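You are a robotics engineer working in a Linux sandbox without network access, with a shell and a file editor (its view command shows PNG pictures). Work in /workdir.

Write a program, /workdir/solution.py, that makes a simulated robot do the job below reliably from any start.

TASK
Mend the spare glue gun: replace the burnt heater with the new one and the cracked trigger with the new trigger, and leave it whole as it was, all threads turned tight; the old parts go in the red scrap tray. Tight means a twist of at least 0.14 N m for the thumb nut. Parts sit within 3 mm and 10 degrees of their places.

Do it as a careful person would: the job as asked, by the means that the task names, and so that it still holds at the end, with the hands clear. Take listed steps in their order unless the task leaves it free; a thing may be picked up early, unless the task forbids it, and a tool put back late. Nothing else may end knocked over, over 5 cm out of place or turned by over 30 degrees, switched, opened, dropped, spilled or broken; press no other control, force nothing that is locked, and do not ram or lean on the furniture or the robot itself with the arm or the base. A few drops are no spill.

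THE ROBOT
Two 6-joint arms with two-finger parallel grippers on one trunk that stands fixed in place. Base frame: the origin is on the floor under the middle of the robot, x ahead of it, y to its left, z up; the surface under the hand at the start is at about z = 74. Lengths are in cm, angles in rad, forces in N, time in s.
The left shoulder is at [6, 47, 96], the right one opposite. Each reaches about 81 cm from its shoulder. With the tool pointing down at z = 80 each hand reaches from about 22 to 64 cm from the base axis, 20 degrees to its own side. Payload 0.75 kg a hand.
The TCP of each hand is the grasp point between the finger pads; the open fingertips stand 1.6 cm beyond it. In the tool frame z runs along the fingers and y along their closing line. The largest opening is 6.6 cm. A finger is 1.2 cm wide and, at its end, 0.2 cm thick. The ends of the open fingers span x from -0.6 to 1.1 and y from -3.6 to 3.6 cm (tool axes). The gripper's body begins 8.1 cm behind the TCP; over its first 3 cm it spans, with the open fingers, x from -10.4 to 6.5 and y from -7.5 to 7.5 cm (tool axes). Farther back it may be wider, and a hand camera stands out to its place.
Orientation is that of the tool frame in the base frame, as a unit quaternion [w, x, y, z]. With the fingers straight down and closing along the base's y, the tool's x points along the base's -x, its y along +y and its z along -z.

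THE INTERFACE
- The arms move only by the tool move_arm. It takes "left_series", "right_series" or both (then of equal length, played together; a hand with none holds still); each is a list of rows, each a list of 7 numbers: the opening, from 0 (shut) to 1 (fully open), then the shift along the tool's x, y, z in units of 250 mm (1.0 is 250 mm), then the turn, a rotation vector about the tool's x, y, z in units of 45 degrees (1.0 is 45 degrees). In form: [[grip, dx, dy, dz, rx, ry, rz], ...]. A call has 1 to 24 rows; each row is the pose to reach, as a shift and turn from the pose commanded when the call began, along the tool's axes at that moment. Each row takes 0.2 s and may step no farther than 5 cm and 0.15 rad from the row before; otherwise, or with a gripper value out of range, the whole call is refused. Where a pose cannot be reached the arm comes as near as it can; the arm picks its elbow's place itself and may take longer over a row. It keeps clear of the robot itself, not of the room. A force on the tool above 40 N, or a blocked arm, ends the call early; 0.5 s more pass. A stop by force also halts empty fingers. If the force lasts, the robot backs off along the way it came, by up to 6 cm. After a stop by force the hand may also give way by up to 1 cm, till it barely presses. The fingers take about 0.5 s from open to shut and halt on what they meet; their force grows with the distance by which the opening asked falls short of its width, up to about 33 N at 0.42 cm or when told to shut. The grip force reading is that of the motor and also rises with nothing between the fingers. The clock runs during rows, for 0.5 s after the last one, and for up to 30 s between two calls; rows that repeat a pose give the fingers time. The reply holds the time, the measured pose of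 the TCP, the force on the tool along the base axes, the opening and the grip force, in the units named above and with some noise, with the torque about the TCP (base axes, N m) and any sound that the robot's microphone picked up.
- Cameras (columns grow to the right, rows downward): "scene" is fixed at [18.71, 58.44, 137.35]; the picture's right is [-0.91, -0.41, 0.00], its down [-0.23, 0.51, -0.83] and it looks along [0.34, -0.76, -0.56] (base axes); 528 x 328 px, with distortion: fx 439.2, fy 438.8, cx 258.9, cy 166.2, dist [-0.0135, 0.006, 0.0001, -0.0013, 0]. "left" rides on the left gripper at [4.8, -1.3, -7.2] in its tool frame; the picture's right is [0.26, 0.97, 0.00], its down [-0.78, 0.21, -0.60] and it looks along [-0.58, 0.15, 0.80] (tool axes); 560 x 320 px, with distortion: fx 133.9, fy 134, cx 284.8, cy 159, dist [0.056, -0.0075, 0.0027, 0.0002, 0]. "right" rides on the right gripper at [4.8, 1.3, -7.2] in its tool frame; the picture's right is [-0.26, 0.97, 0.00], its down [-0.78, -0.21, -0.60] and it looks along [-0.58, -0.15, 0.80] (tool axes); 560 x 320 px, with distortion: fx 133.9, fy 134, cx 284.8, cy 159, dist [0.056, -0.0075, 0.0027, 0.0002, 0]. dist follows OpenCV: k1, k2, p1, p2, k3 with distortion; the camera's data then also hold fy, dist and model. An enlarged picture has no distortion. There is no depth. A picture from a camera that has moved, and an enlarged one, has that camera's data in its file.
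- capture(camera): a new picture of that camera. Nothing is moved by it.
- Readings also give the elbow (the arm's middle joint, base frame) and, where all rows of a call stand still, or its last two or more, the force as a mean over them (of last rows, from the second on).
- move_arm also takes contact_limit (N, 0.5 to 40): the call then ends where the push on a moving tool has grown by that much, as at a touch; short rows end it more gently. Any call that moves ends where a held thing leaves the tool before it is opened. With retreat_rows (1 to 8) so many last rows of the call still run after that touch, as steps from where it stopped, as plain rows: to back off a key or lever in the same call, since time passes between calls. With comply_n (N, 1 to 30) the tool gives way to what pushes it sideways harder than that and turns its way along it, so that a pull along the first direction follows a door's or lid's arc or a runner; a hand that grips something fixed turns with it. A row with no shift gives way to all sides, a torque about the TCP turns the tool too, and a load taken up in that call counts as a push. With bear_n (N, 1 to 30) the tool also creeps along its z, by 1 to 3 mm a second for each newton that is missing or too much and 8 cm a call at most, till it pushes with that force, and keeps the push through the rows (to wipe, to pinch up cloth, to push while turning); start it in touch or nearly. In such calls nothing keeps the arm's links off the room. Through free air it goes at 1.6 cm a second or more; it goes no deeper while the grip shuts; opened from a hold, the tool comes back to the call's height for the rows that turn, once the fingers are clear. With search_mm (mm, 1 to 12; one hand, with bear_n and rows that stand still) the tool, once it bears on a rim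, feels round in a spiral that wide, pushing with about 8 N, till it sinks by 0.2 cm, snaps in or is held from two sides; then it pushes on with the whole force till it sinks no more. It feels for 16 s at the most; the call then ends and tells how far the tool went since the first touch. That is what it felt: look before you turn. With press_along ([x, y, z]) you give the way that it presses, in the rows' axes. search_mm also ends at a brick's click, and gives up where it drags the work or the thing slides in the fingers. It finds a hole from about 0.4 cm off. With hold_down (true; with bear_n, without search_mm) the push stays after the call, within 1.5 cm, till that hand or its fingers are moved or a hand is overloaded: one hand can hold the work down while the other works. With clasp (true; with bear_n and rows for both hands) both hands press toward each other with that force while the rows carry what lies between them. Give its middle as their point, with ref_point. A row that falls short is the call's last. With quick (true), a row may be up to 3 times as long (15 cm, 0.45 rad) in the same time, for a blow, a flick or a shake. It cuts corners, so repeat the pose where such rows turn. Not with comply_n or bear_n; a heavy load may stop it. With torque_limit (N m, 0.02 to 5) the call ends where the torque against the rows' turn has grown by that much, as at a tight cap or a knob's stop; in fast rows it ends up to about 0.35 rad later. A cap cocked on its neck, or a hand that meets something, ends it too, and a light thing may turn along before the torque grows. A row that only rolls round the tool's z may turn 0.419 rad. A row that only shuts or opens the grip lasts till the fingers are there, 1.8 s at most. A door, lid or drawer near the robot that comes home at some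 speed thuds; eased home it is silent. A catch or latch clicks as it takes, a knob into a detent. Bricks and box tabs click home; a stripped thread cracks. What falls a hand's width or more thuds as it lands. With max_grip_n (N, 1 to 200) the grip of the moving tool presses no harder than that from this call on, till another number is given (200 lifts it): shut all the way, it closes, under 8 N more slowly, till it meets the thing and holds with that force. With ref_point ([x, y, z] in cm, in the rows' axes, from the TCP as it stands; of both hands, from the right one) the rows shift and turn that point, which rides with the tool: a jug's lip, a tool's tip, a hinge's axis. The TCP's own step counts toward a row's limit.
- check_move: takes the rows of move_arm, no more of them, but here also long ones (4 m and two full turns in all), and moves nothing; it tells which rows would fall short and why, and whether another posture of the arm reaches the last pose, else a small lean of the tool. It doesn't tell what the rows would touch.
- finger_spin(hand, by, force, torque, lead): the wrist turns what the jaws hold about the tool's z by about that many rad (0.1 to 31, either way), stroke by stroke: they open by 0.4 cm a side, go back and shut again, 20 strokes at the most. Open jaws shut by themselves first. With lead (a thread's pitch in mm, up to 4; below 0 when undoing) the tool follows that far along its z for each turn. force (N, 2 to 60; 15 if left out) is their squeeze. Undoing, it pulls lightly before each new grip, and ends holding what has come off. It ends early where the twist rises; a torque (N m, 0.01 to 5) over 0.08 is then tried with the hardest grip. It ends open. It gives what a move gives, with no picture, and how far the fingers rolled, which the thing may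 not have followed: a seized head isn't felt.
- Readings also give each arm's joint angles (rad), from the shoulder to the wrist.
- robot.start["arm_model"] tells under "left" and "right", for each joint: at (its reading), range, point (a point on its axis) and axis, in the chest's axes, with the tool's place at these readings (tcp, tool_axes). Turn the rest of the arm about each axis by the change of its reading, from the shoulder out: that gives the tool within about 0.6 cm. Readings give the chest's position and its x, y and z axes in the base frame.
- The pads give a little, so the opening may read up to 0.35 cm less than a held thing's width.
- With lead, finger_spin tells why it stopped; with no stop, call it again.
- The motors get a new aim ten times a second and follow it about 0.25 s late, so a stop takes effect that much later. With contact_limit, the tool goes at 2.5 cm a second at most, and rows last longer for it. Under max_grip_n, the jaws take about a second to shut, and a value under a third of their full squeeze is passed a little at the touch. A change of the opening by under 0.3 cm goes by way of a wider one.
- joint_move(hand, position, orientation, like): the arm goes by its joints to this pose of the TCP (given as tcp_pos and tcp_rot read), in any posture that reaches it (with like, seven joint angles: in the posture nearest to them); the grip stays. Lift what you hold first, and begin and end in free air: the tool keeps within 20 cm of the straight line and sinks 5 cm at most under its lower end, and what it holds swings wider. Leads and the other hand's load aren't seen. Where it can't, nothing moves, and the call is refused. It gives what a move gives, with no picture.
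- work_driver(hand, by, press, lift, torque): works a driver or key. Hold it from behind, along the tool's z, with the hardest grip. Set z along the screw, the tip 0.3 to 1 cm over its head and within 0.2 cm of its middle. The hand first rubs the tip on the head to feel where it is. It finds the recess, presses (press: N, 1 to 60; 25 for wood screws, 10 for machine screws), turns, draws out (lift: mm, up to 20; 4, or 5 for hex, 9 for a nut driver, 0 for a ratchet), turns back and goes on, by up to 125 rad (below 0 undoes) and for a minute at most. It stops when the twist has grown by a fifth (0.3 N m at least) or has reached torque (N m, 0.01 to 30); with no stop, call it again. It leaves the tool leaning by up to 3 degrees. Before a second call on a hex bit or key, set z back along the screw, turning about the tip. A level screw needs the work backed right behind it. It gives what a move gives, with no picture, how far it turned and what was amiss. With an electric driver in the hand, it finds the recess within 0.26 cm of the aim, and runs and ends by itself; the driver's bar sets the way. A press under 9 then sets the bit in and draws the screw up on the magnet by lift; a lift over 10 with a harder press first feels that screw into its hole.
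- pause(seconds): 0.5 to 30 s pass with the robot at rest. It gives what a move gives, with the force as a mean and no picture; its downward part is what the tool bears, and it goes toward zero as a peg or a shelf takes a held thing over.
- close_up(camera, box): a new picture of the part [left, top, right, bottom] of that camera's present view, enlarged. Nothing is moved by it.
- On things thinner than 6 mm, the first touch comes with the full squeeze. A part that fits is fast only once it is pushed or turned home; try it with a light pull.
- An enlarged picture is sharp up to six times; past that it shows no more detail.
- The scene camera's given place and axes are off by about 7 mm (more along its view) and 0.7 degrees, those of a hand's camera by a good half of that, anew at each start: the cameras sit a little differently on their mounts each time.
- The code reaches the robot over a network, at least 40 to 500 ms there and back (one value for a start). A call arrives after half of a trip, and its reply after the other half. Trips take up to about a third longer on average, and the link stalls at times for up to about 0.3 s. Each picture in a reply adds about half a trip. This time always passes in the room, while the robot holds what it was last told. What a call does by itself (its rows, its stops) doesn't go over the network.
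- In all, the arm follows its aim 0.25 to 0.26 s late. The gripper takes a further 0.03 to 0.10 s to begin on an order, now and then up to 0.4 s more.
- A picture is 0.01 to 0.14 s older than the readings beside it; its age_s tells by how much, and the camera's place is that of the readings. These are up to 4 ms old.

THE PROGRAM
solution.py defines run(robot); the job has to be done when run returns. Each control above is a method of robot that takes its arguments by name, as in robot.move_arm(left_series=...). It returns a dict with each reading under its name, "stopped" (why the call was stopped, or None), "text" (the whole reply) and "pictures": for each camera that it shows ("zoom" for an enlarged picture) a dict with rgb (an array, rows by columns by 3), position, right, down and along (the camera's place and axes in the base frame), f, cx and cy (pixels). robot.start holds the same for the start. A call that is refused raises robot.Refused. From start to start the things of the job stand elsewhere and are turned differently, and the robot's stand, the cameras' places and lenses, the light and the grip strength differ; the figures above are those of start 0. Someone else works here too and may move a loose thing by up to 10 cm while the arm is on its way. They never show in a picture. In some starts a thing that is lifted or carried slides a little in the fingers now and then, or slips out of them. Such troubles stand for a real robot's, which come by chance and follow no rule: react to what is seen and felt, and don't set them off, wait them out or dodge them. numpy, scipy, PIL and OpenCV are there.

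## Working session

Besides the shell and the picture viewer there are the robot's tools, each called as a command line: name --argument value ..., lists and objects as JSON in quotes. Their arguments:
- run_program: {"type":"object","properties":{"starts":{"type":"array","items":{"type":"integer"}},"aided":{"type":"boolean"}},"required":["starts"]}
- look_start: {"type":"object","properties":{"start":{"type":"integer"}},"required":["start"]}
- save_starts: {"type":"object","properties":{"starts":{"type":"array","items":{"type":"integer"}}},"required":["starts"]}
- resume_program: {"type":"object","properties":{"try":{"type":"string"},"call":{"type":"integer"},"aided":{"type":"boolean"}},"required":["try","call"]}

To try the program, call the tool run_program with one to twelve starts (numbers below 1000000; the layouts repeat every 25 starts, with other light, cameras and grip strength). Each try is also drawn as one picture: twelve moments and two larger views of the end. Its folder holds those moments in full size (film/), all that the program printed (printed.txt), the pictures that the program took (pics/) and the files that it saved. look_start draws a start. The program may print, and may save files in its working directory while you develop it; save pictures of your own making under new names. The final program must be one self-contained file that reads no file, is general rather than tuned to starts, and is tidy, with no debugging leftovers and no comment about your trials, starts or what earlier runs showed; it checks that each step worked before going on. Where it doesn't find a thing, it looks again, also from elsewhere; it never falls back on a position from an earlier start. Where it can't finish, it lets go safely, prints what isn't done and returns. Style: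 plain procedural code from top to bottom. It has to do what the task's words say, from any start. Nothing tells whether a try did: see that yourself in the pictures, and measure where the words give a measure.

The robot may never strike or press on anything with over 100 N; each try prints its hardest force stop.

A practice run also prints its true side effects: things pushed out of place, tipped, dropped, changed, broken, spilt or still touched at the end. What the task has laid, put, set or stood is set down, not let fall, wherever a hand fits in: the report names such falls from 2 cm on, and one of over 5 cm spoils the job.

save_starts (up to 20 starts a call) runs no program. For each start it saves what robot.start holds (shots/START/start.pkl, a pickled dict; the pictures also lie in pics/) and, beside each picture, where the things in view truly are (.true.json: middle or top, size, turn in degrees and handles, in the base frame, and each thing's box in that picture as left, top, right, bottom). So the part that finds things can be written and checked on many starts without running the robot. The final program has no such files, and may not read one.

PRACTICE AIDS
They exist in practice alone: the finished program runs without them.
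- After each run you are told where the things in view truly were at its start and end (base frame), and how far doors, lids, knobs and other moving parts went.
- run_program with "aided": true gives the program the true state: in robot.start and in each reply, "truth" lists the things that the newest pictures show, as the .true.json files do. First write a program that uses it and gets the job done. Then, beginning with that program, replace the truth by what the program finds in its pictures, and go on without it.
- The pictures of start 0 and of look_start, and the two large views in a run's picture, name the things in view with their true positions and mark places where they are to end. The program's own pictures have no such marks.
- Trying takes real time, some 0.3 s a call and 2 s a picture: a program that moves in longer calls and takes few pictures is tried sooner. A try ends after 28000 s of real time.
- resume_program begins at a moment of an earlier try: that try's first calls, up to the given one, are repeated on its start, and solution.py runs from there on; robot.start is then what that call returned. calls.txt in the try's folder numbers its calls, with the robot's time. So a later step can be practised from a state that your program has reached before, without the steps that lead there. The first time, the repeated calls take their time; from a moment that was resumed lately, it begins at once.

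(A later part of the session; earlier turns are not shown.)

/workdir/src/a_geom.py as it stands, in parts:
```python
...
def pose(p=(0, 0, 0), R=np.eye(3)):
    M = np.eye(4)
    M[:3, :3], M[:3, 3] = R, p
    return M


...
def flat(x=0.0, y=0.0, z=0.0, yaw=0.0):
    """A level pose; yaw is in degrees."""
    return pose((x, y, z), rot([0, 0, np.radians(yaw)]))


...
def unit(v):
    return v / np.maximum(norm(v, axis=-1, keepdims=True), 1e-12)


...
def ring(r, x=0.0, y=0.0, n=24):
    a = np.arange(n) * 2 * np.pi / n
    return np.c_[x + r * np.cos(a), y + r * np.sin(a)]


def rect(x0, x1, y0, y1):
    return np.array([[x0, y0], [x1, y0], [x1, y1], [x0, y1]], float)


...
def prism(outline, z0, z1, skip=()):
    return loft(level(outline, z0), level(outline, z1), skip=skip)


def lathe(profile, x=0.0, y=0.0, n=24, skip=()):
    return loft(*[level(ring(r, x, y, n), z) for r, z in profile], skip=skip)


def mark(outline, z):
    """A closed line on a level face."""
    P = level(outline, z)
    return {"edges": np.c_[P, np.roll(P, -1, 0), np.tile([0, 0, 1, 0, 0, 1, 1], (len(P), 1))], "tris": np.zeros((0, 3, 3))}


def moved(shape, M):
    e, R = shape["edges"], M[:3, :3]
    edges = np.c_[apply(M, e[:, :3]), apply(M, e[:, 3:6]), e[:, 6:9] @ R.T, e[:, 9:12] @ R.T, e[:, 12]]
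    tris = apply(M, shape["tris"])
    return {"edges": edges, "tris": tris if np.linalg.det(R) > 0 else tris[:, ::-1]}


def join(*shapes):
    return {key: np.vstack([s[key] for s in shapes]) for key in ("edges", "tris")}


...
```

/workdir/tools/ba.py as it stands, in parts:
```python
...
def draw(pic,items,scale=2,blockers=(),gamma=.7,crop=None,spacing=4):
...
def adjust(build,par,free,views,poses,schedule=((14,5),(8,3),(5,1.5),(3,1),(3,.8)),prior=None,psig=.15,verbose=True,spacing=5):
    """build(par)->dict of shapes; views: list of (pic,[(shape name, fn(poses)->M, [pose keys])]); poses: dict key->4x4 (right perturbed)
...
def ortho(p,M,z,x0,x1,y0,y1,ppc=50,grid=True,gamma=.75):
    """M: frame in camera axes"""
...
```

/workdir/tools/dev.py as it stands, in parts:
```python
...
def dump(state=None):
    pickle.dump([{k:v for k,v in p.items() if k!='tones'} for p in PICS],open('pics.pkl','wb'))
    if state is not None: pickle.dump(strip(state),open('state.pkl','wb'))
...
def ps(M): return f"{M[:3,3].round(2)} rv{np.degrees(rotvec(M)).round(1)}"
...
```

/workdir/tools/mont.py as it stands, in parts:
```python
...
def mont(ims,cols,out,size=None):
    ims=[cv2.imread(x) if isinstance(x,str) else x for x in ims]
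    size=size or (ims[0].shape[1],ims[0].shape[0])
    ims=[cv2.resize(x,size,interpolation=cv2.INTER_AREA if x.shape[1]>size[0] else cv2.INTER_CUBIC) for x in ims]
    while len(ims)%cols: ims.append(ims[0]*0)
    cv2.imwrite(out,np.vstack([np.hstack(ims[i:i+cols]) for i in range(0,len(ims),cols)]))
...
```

View /workdir/view/a.png

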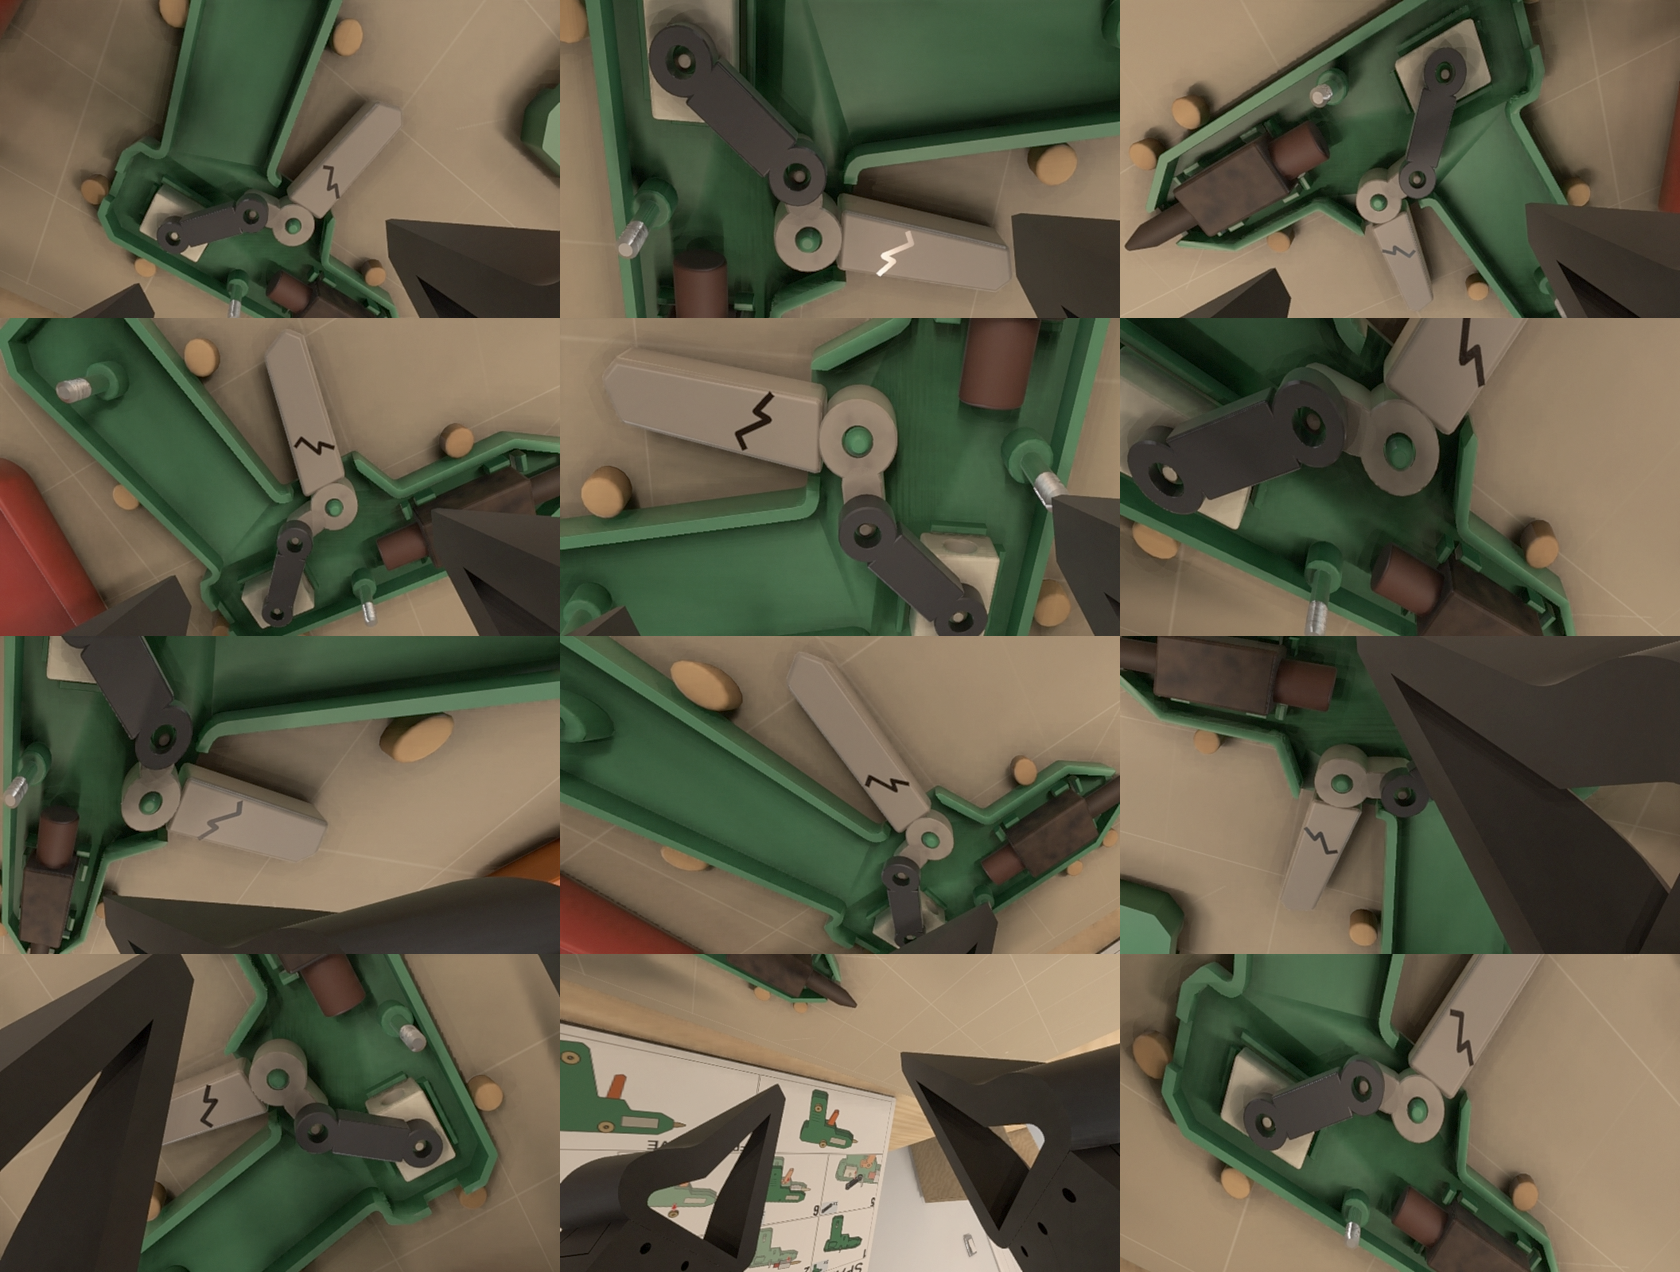

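View /workdir/view/b.png

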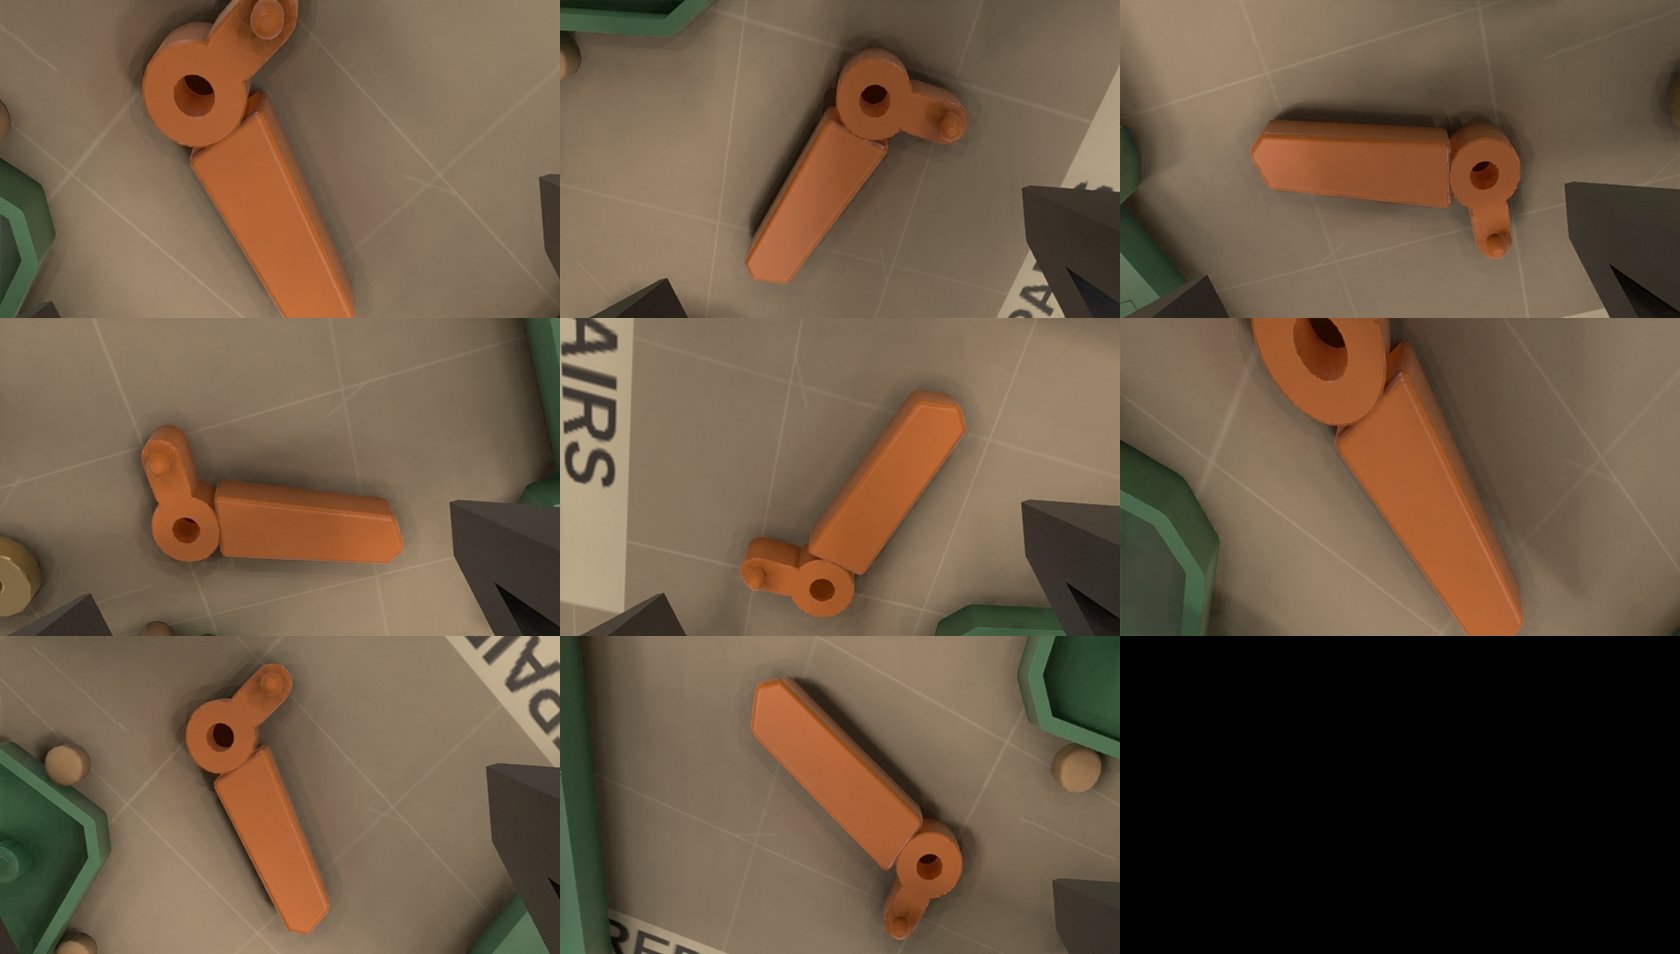

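View /workdir/view/c.png

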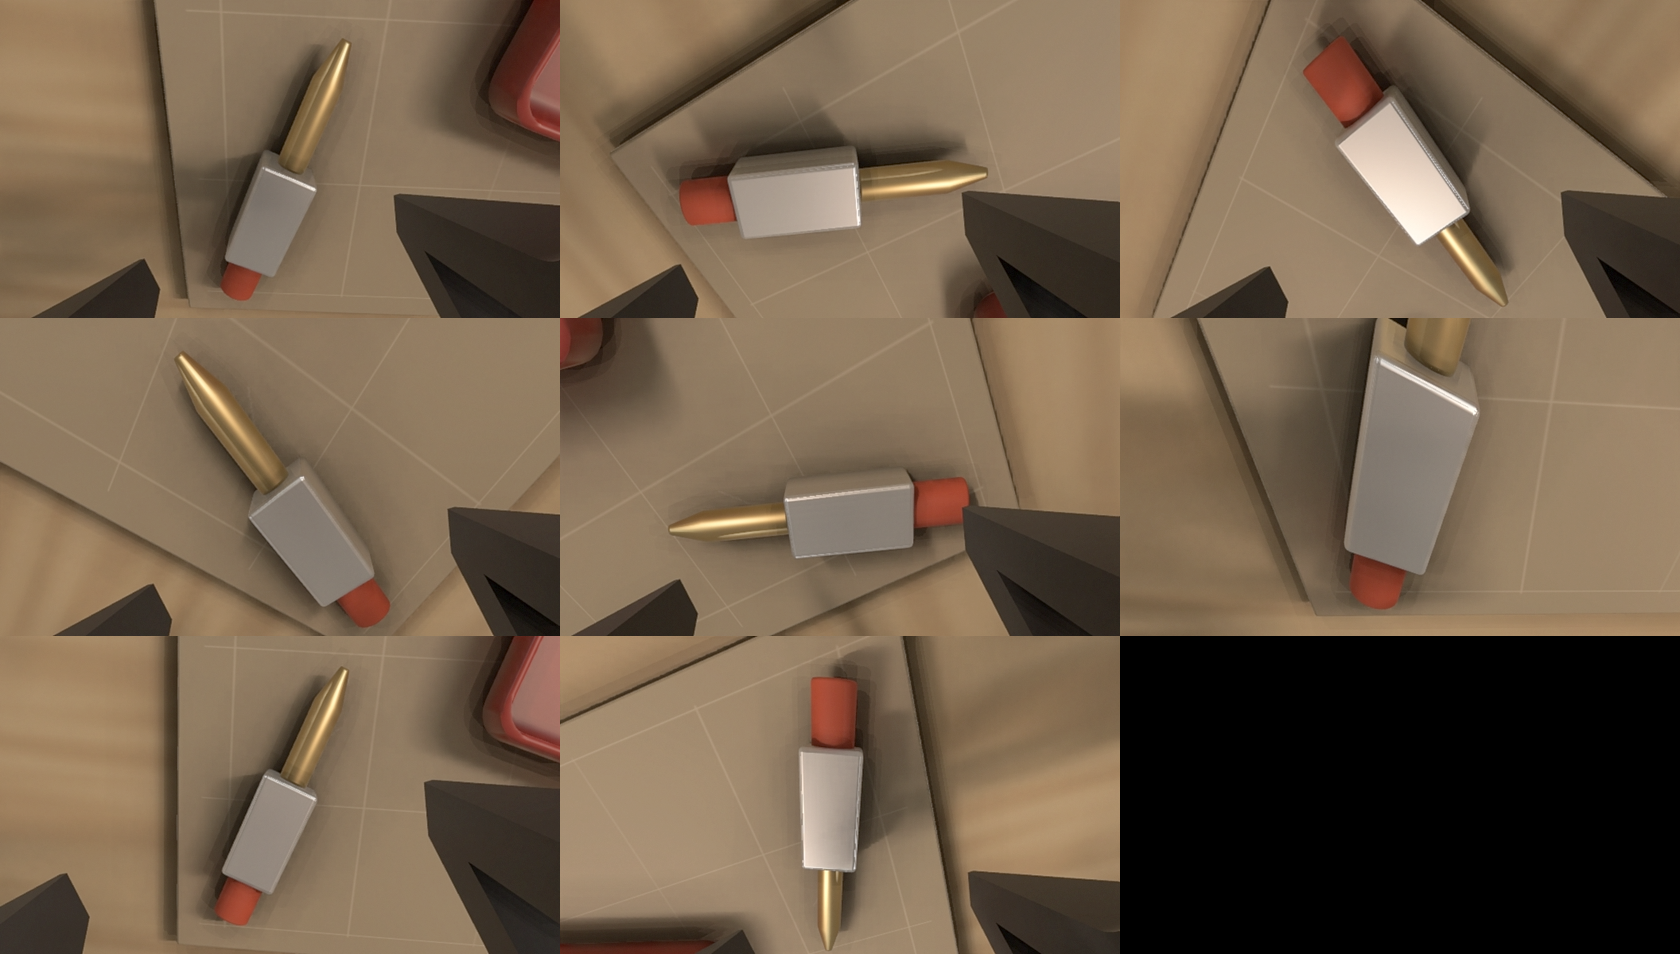

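```bash
cd /workdir && python3 - <<'E'
import json,glob
for f in glob.glob('shots/0/pics/*scene*.true.json'):
    d=json.load(open(f))
    for t in (d if isinstance(d,list) else d['things']): print(t)
E
cat > /tmp/v2.py <<'E'
exec(open('/workdir/tools/dev.py').read())
P=pickle.load(open('/workdir/runs/017_start0/pics.pkl','rb'))
job=pickle.load(open('/workdir/runs/017_start0/ck_seen.pkl','rb'))
print(ps(job['gun']))
T=[p for p in P if p.get('tag')=='trigger']
z0=job['gun'][2,3]
W=flat(32.7,-2.5,z0)
mont([ortho(p,inv(p['pose'])@W,1.7,-4.5,4.5,-4,4,60) for p in [T[k] for k in (1,2,3,4,6,7)]],3,'/workdir/view/a.png')
E
python3 /tmp/v2.py
```

```text
{'name': 'new heater', 'centre': [50.4, -33.0, 76.2], 'size': [9.4, 2.0, 2.0], 'yaw': -21.0, 'tilt': 0, 'foot_top_z': [75.2, 77.2]}
{'name': 'new trigger', 'centre': [32.3, -2.1, 76.2], 'size': [3.4, 6.2, 2.0], 'yaw': 169.0, 'tilt': 0, 'foot_top_z': [75.2, 77.2], 'box': [315, 238, 345, 262]}
{'name': 'glue gun cover', 'centre': [43.2, -0.7, 77.3], 'size': [15.9, 14.3, 1.6], 'yaw': -90.0, 'tilt': 0, 'foot_top_z': [76.5, 78.1], 'box': [230, 204, 320, 260]}
{'name': 'thumb nut', 'centre': [49.4, -1.5, 78.7], 'size': [2.0, 2.0, 1.2], 'yaw': -90.0, 'tilt': 0, 'foot_top_z': [78.1, 79.3], 'box': [243, 214, 254, 224]}
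{'name': 'thumb nut', 'centre': [38.8, -6.2, 78.7], 'size': [2.0, 2.0, 1.2], 'yaw': -90.0, 'tilt': 0, 'foot_top_z': [78.1, 79.3], 'box': [301, 214, 311, 223]}
{'name': 'burnt heater', 'centre': [48.2, 4.4, 76.5], 'size': [9.4, 2.0, 2.0], 'yaw': -90.0, 'tilt': 0, 'foot_top_z': [75.5, 77.5], 'box': [230, 256, 238, 266]}
{'name': 'cracked trigger', 'centre': [43.2, -1.6, 76.4], 'size': [3.4, 6.2, 2.0], 'yaw': -90.0, 'tilt': 3, 'foot_top_z': [75.3, 77.6], 'box': [268, 233, 290, 249]}
{'name': 'red scrap tray', 'top': [43.3, -18.9, 75.6], 'size': [12.0, 11.4], 'yaw': 75.0}
{'name': 'beige project board', 'centre': [40.5, 0.0, 75.0], 'size': [74.0, 32.0, 2.1], 'yaw': -90.0, 'tilt': 0, 'foot_top_z': [74.0, 76.1], 'box': [133, 144, 389, 335]}
{'name': 'glue gun body', 'centre': [43.2, -0.8, 77.1], 'size': [15.9, 14.3, 3.8], 'yaw': -90.0, 'tilt': 0, 'foot_top_z': [75.2, 79.0], 'box': [231, 226, 319, 265]}
{'name': 'red scrap tray', 'centre': [43.3, -18.9, 76.4], 'size': [13.0, 12.5, 2.5], 'yaw': -105.0, 'tilt': 0, 'foot_top_z': [75.2, 77.7], 'box': [268, 164, 343, 215]}
{'name': 'glue gun leaflet', 'centre': [70.0, 6.9, 87.3], 'size': [42.0, 19.3, 26.5], 'yaw': -85.0, 'tilt': 0, 'foot_top_z': [74.0, 100.5], 'box': [-1, 77, 224, 331]}
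[43.61 -1.27 74.99] rv[  0.1   0.  -90.8]
```

View /workdir/view/a.png

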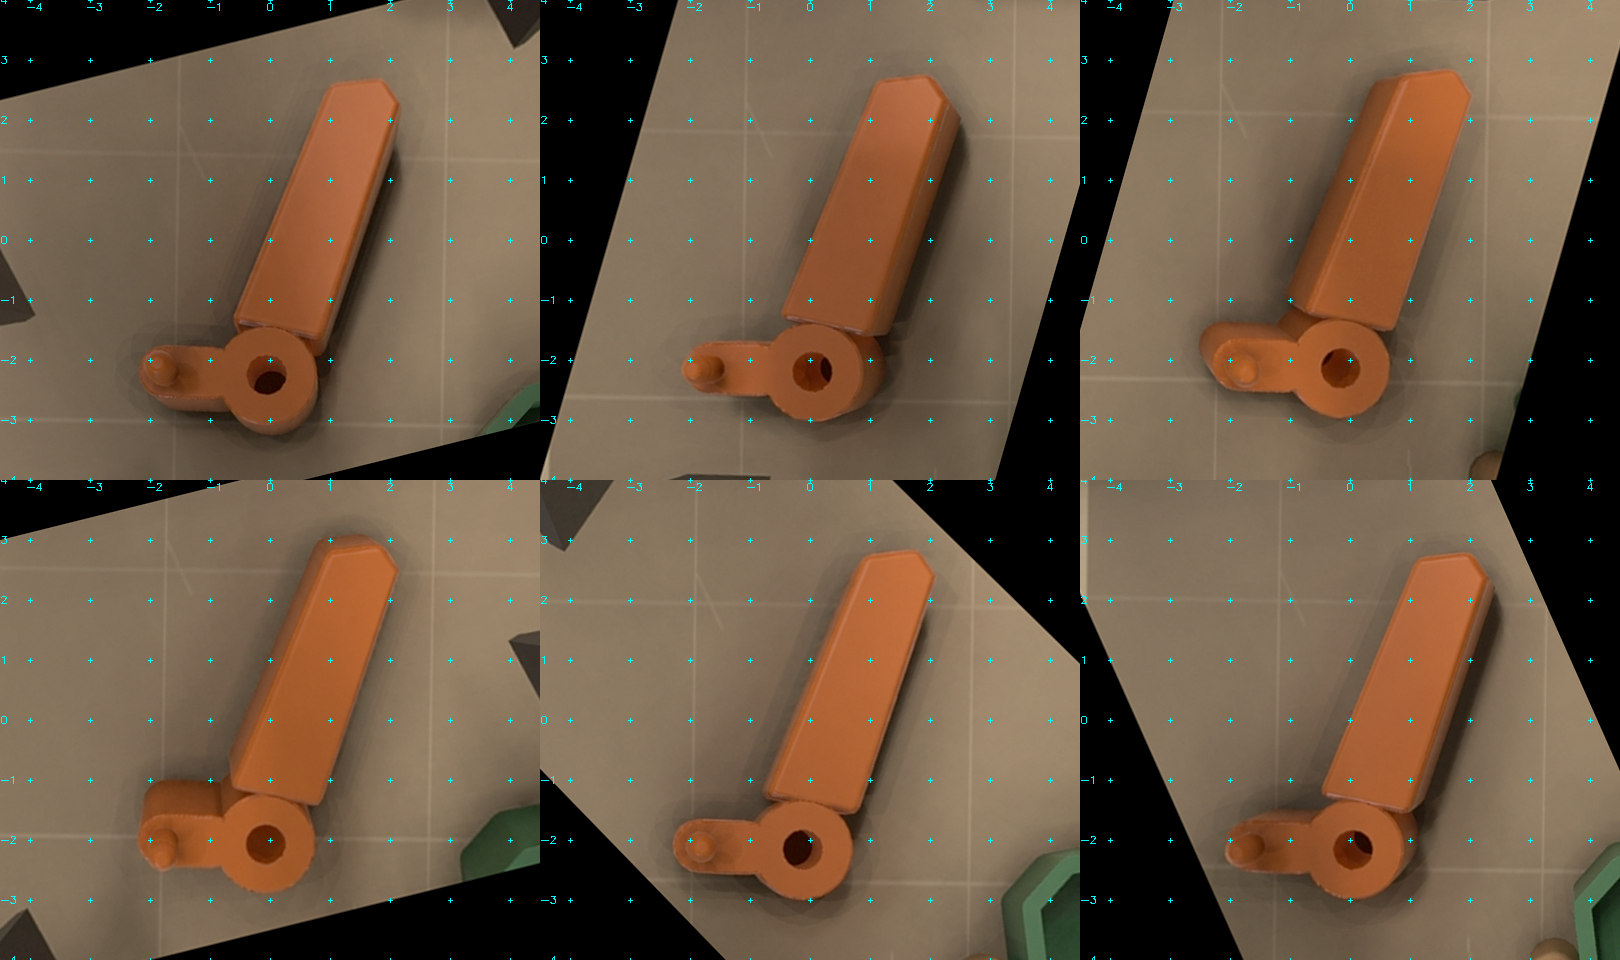

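```bash
cd /workdir && cat > tools/m_parts.py <<'E'
exec(open('/workdir/tools/dev.py').read())
P=pickle.load(open('/workdir/runs/017_start0/pics.pkl','rb'))
def setup(pics,items,poses,sig=(.04,.04,.04,.003,.003,.003)):
    views=[];prior={}
    for k,p in enumerate(pics):
        key=('c',k); poses[key]=p['pose'].copy(); prior[key]=(p['pose'].copy(),sig)
        its=[(n,(lambda Q,key=key,o=o:inv(Q[key])@Q[o]),[key,o]) for n,o in items]
        its.append(({'edges':np.zeros((0,13)),'tris':p['fingers']},lambda Q:np.eye(4),None))
        views.append((p,its))
    return views,prior
def drawall(views,S,poses,ks,out='a',cols=3,scale=1):
    mont([draw(p,[(S[n] if isinstance(n,str) else n,fn(poses)) for n,fn,_ in it],scale) for p,it in [views[k] for k in ks]],cols,f'/workdir/view/{out}.png')
def stadium(a,b,r,n=8):
    a,b=np.array(a,float),np.array(b,float); t=np.arctan2(*(b-a)[::-1])
    s=t+np.linspace(-np.pi/2,np.pi/2,n+1)
    return np.vstack([b+r*np.c_[np.cos(s),np.sin(s)],a-r*np.c_[np.cos(s),np.sin(s)]])
def trigger(q):
    R,h,r=q['hub']; zb,ch=q['bz']; ra,za=q['arm']; r0,z1,r1,z2=q['pin']; x,y=q['at']
    b=q['blade']
    return join(lathe([(R,0),(R,h)],n=32),mark(ring(r),h),prism(b,q['b0'],zb),prism(stadium((0,0),(x,y),ra),0,za),lathe([(r0,za),(r0,z1),(r1,z2)],x,y,n=16,skip=(0,1)))
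def heater(q):
    L,w,h=q['block']; rn,x1,r2,x2=q['nozzle']; rs,xs=q['sleeve']
    X=pose((0,0,h/2),rot([0,np.pi/2,0]))
    return join(prism(rect(-L/2,L/2,-w/2,w/2),0,h),moved(lathe([(r2,x2),(rn,x1),(rn,-L/2)],skip=(1,)),X),moved(lathe([(rs,L/2),(rs,xs)]),X))
if __name__=='__main__':
    T=[p for p in P if p.get('tag')=='trigger']
    b=(np.array([(-.6,.8),(.85,.5),(2.1,4.45),(1.85,4.85),(.95,4.75)])@rot([0,0,np.radians(-169)])[:2,:2].T)
    par=dict(hub=[.82,1.5,.32],bz=[1.5,.1],b0=0,arm=[.45,1.2],pin=[.24,1.7,.1,2.0],at=[1.72,.3],blade=b)
    build=lambda q:dict(t=trigger(q))
    poses={'t':flat(32.7,-4.65,74.99,169)}
    views,prior=setup(T,[('t','t')],poses)
    prior['t']=(poses['t'].copy(),[1,1,.2,.005,.005,.05])
    par,poses=adjust(build,par,[],views,poses,prior=prior,schedule=((14,5),(8,3)))
    par,poses=adjust(build,par,['hub','bz','arm','pin','at','blade'],views,poses,prior=prior,schedule=((14,5),(8,3),(5,1.5),(3,1),(3,1)))
    print(ps(poses['t']))
    drawall(views,build(par),poses,range(8),'a')
    T=[p for p in P if p.get('tag')=='heater']
    par=dict(block=[3.6,2,2],nozzle=[.47,-4.7,.12,-5.9],sleeve=[.7,3.5])
    build=lambda q:dict(t=heater(q))
    g=flat(50.8,-33.4,74.99,-21)@pose((1.2,0,0))
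    g,s=fit([T[6]],heater(par),g,(.5,.5,.3,1,1,5),1.5,10); print(s)
    poses={'t':g}
    views,prior=setup(T,[('t','t')],poses)
    prior['t']=(poses['t'].copy(),[1,1,.2,.01,.01,.05])
    par,poses=adjust(build,par,[],views,poses,prior=prior,schedule=((14,5),(8,3)))
    par,poses=adjust(build,par,['nozzle','sleeve','block'],views,poses,prior=prior,schedule=((14,5),(8,3),(5,1.5),(3,1),(3,1)))
    print(ps(poses['t']))
    drawall(views,build(par),poses,range(8),'b')
E
python3 tools/m_parts.py
```

```text
reach 14 n 2176 vote 0.89 rms 1.82
reach 8 n 2185 vote 0.83 rms 1.33
reach 14 n 2192 vote 0.94 rms 1.20
reach 8 n 2418 vote 0.86 rms 1.16
reach 5 n 2215 vote 0.82 rms 0.73
reach 3 n 2379 vote 0.69 rms 0.56
reach 3 n 2378 vote 0.69 rms 0.55
  hub=[0.847, 1.47, 0.333], #sd 0.017
  bz=[1.525, 0.1], #sd 0.150
  arm=[0.445, 1.427], #sd 0.021
  pin=[0.213, 1.727, 0.138, 2.102], #sd 0.105
  at=[1.703, 0.291], #sd 0.024
  blade=[[0.709, -0.805], [-0.756, -0.766], [-1.251, -5.048], [-0.926, -5.331], [-0.082, -5.049]], #sd 0.076
[32.63 -4.71 74.99] rv[  1.   -0.1 168.3]
0.8327071804038544
reach 14 n 1507 vote 0.92 rms 1.35
reach 8 n 1497 vote 0.89 rms 1.09
reach 14 n 1497 vote 0.95 rms 0.98
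reach 8 n 1494 vote 0.93 rms 0.81
reach 5 n 1496 vote 0.86 rms 0.62
reach 3 n 1495 vote 0.81 rms 0.46
reach 3 n 1492 vote 0.81 rms 0.43
  nozzle=[0.496, -4.654, 0.153, -5.868], #sd 0.034
  sleeve=[0.7, 3.519], #sd 0.015
  block=[3.654, 1.976, 1.858], #sd 0.024
[ 51.61 -33.84  75.01] rv[  1.    1.  -22.1]
```

View /workdir/view/a.png

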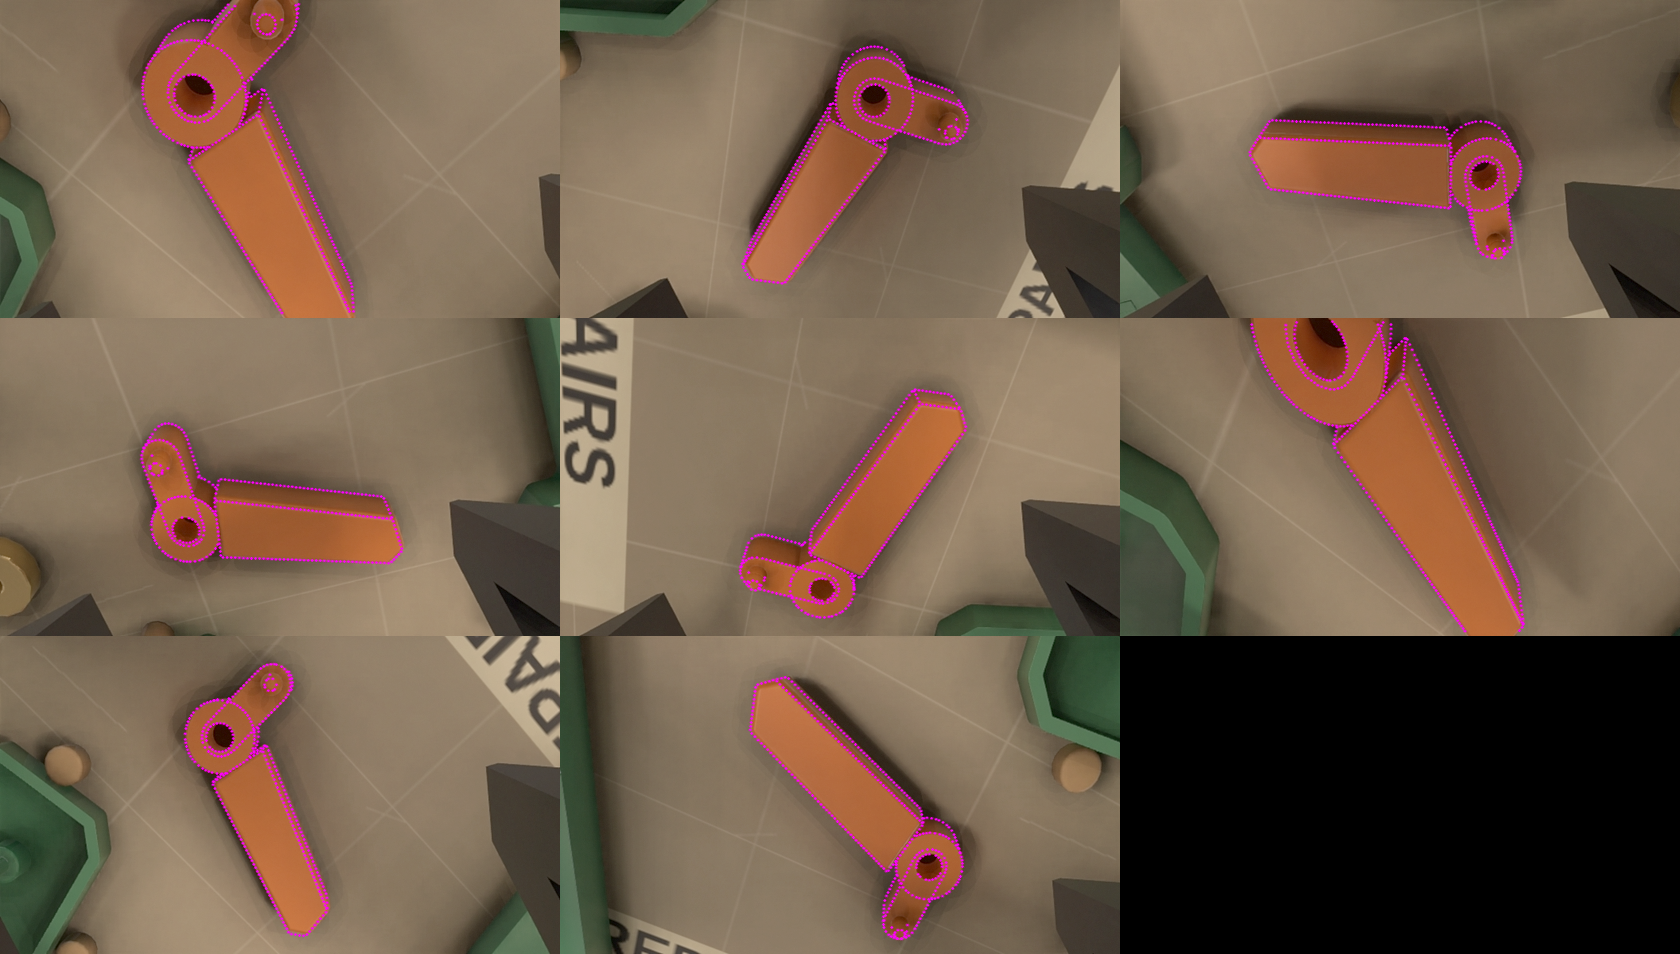

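View /workdir/view/b.png

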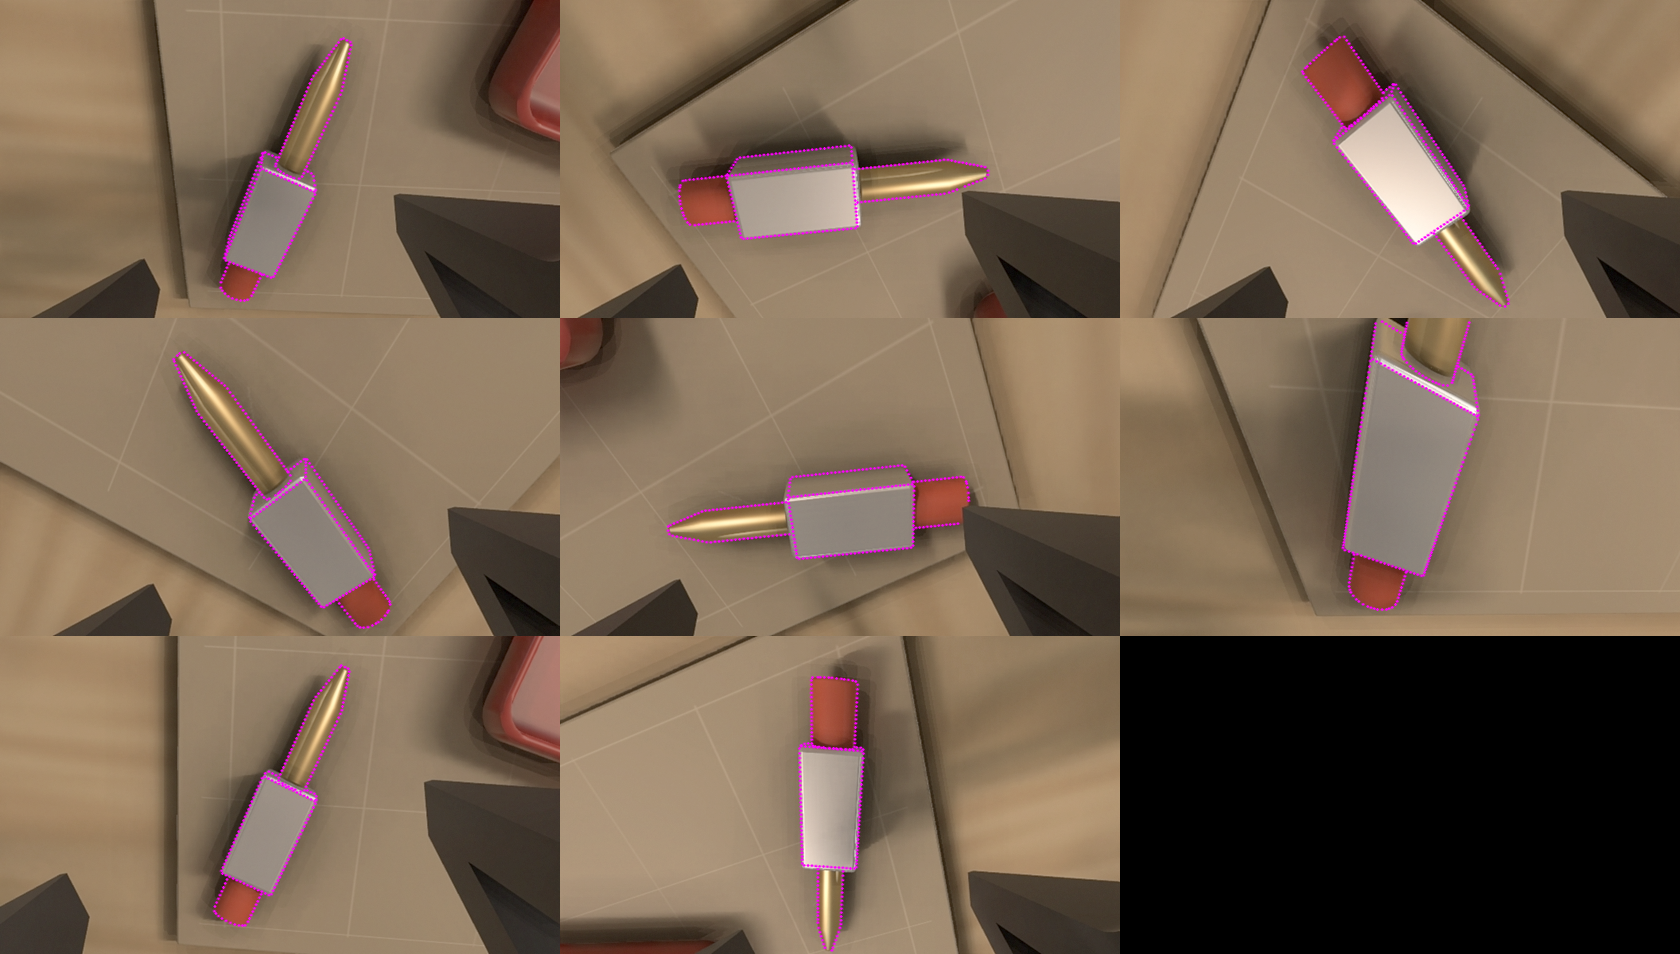

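```bash
cd /workdir && cat > tools/m_body.py <<'E'
__name__='x'
exec(open('/workdir/tools/m_parts.py').read())
job=pickle.load(open('/workdir/runs/017_start0/ck_seen.pkl','rb'))
def keyhole(R,r,at,n=24,m=8):
    d=norm(at); t=np.arctan2(at[1],at[0]); a=np.arcsin(r/R)
    s=t+np.linspace(a,2*np.pi-a,n); e=t+np.linspace(-np.pi/2,np.pi/2,m+1)
    return np.vstack([R*np.c_[np.cos(s),np.sin(s)],at+r*np.c_[np.cos(e),np.sin(e)]])
def trigger(q):
    R,h,r=q['hub']; r0,z1,r1,z2=q['pin']; x,y=q['at']
    return join(prism(keyhole(R,q['arm'],np.array(q['at'])),0,h),mark(ring(r),h),prism(q['blade'],0,q['bz']),lathe([(r0,h),(r0,z1),(r1,z2)],x,y,n=16,skip=(0,1)))
def link(q):
    L,R,r,h=q['link']; w,hb,xb=q['bar']
    return join(*[join(lathe([(R,0),(R,h)],x,0),mark(ring(r,x,0),h)) for x in (-L/2,L/2)],prism(rect(-xb,xb,-w,w),0,hb))
def wall(line,t,z1):
    """line: open anticlockwise outer line"""
    p=np.array(line); n=unit(np.diff(p,axis=0))[:,::-1]*[-1,1]; a=np.vstack([n[:1],n]); b=np.vstack([n,n[-1:]])
    inner=p+t*(a+b)/(1+(a*b).sum(1,keepdims=True))
    return prism(np.vstack([p,inner[::-1]]),0,z1,skip=(0,))
def body(q):
    o=q['out']; t,z=q['wall']; rb,zb,rs,zs=q['boss']
    walls=[wall(o[0:4],t,z),wall(np.vstack([o[4:13]]),t,z),wall(o[12:16],t,z)]
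    studs=[join(lathe([(rb,.3),(rb,zb)],x,y,skip=(0,)),lathe([(rs,zb),(rs,zs)],x,y,n=16,skip=(0,))) for x,y in q['studs']]
    return join(*walls,*studs)
par=dict(hub=[.847,1.46,.333],bz=1.52,arm=.445,pin=[.213,1.73,.138,2.05],at=[1.703,.291],blade=[[0.709, -0.805], [-0.756, -0.766], [-1.251, -5.048], [-0.926, -5.331], [-0.082, -5.049]],
  nozzle=[0.496, -4.654, 0.153, -5.868],sleeve=[0.7, 3.519],block=[3.654, 1.976, 1.9],link=[3.4,.65,.28,.5],bar=[.55,.5,1.2],out=OUTLINE,wall=[.25,1.45],boss=[.45,1.5,.2,3.8],studs=STUDS,feeder=[2.6,1.9,1.6])
def build(q): return dict(t=trigger(q),h=heater(q),l=link(q),b=body(q),f=prism(rect(-q['feeder'][0]/2,q['feeder'][0]/2,-q['feeder'][1]/2,q['feeder'][1]/2),0,q['feeder'][2]))
T=[p for k,p in enumerate([p for p in P if p.get('tag')=='gun']) if k//3!=10]
S=build(par); G=job['gun']
G,s=fit([T[0]],S['b'],G,(.3,.3,.1,.3,.3,.5),.5,1); G,s=fit(T[::3],S['b'],G,(.3,.3,.1,.3,.3,.5)); print(ps(G),s)
poses={'b':G,'t':G@flat(.45,2.3,.3),'h':G@flat(-4.1,4.95,.35),'l':G@flat(3.3,3.75,1.95,50),'f':G@flat(4.4,4.95,.3)}
for n in 'thlf':
    poses[n],s=fit(T[1::3] if n!='h' else T[2::3],S[n],poses[n],(.3,.3,.3,3,3,5),0,0,[(S[m],poses[m]) for m in 'bthlf' if m!=n],14); print(n,ps(inv(G)@poses[n]),s)
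views,prior=setup(T,[(n,n) for n in 'bthlf'],poses)
prior['b']=(G.copy(),[1,1,.2,.005,.005,.05])
par,poses=adjust(build,par,[],views,poses,prior=prior,schedule=((8,3),))
par,poses=adjust(build,par,['wall','boss','link','bar','feeder'],views,poses,prior=prior,schedule=((14,5),(8,3),(5,1.5),(3,1)),spacing=8)
G=poses['b']
for n in 'thlf': print(n,ps(inv(G)@poses[n]))
pickle.dump((par,poses),open('/workdir/view/body.pkl','wb'))
drawall(views,build(par),poses,[0,3,6,9,4,13,16,19,31,2,5,26],'a')
E
time python3 tools/m_body.py
```

```text
[43.58 -1.21 74.76] rv[  0.    0.3 -90.6] 0.5696166577787948
t [0.44 2.26 0.54] rv[2.6 0.2 1. ] 0.5637315280296521
h [-4.    4.96  0.54] rv[-0.9  0.2  0.1] 0.6060865787659236
l [3.19 3.72 2.09] rv[-0.4 -3.  49.5] 0.36559207023905377
f [4.31 4.88 0.3 ] rv[-1.4 -2.5  1. ] 0.5486621655641162
reach 8 n 25612 vote 0.87 rms 1.18
reach 14 n 15919 vote 0.93 rms 1.23
reach 8 n 15819 vote 0.91 rms 0.86
reach 5 n 16027 vote 0.83 rms 0.63
reach 3 n 16064 vote 0.76 rms 0.52
  wall=[0.307, 1.495], #sd 0.080
  boss=[0.497, 1.448, 0.245, 3.832], #sd 0.080
  link=[3.183, 0.651, 0.294, 0.708], #sd 0.012
  bar=[0.546, 0.695, 1.328], #sd 0.013
  feeder=[2.607, 1.871, 1.434], #sd 0.025
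t [0.46 2.26 0.51] rv[ 2.4 -0.9  1. ]
h [-3.98  4.96  0.56] rv[-0.8  0.3 -0.1]
l [3.21 3.74 2.01] rv[-0.8  1.5 49.6]
f [4.28 4.81 0.43] rv[-3.8 -1.8 -0.5]
real	0m15.906s
user	0m23.577s
sys	0m0.734s
```

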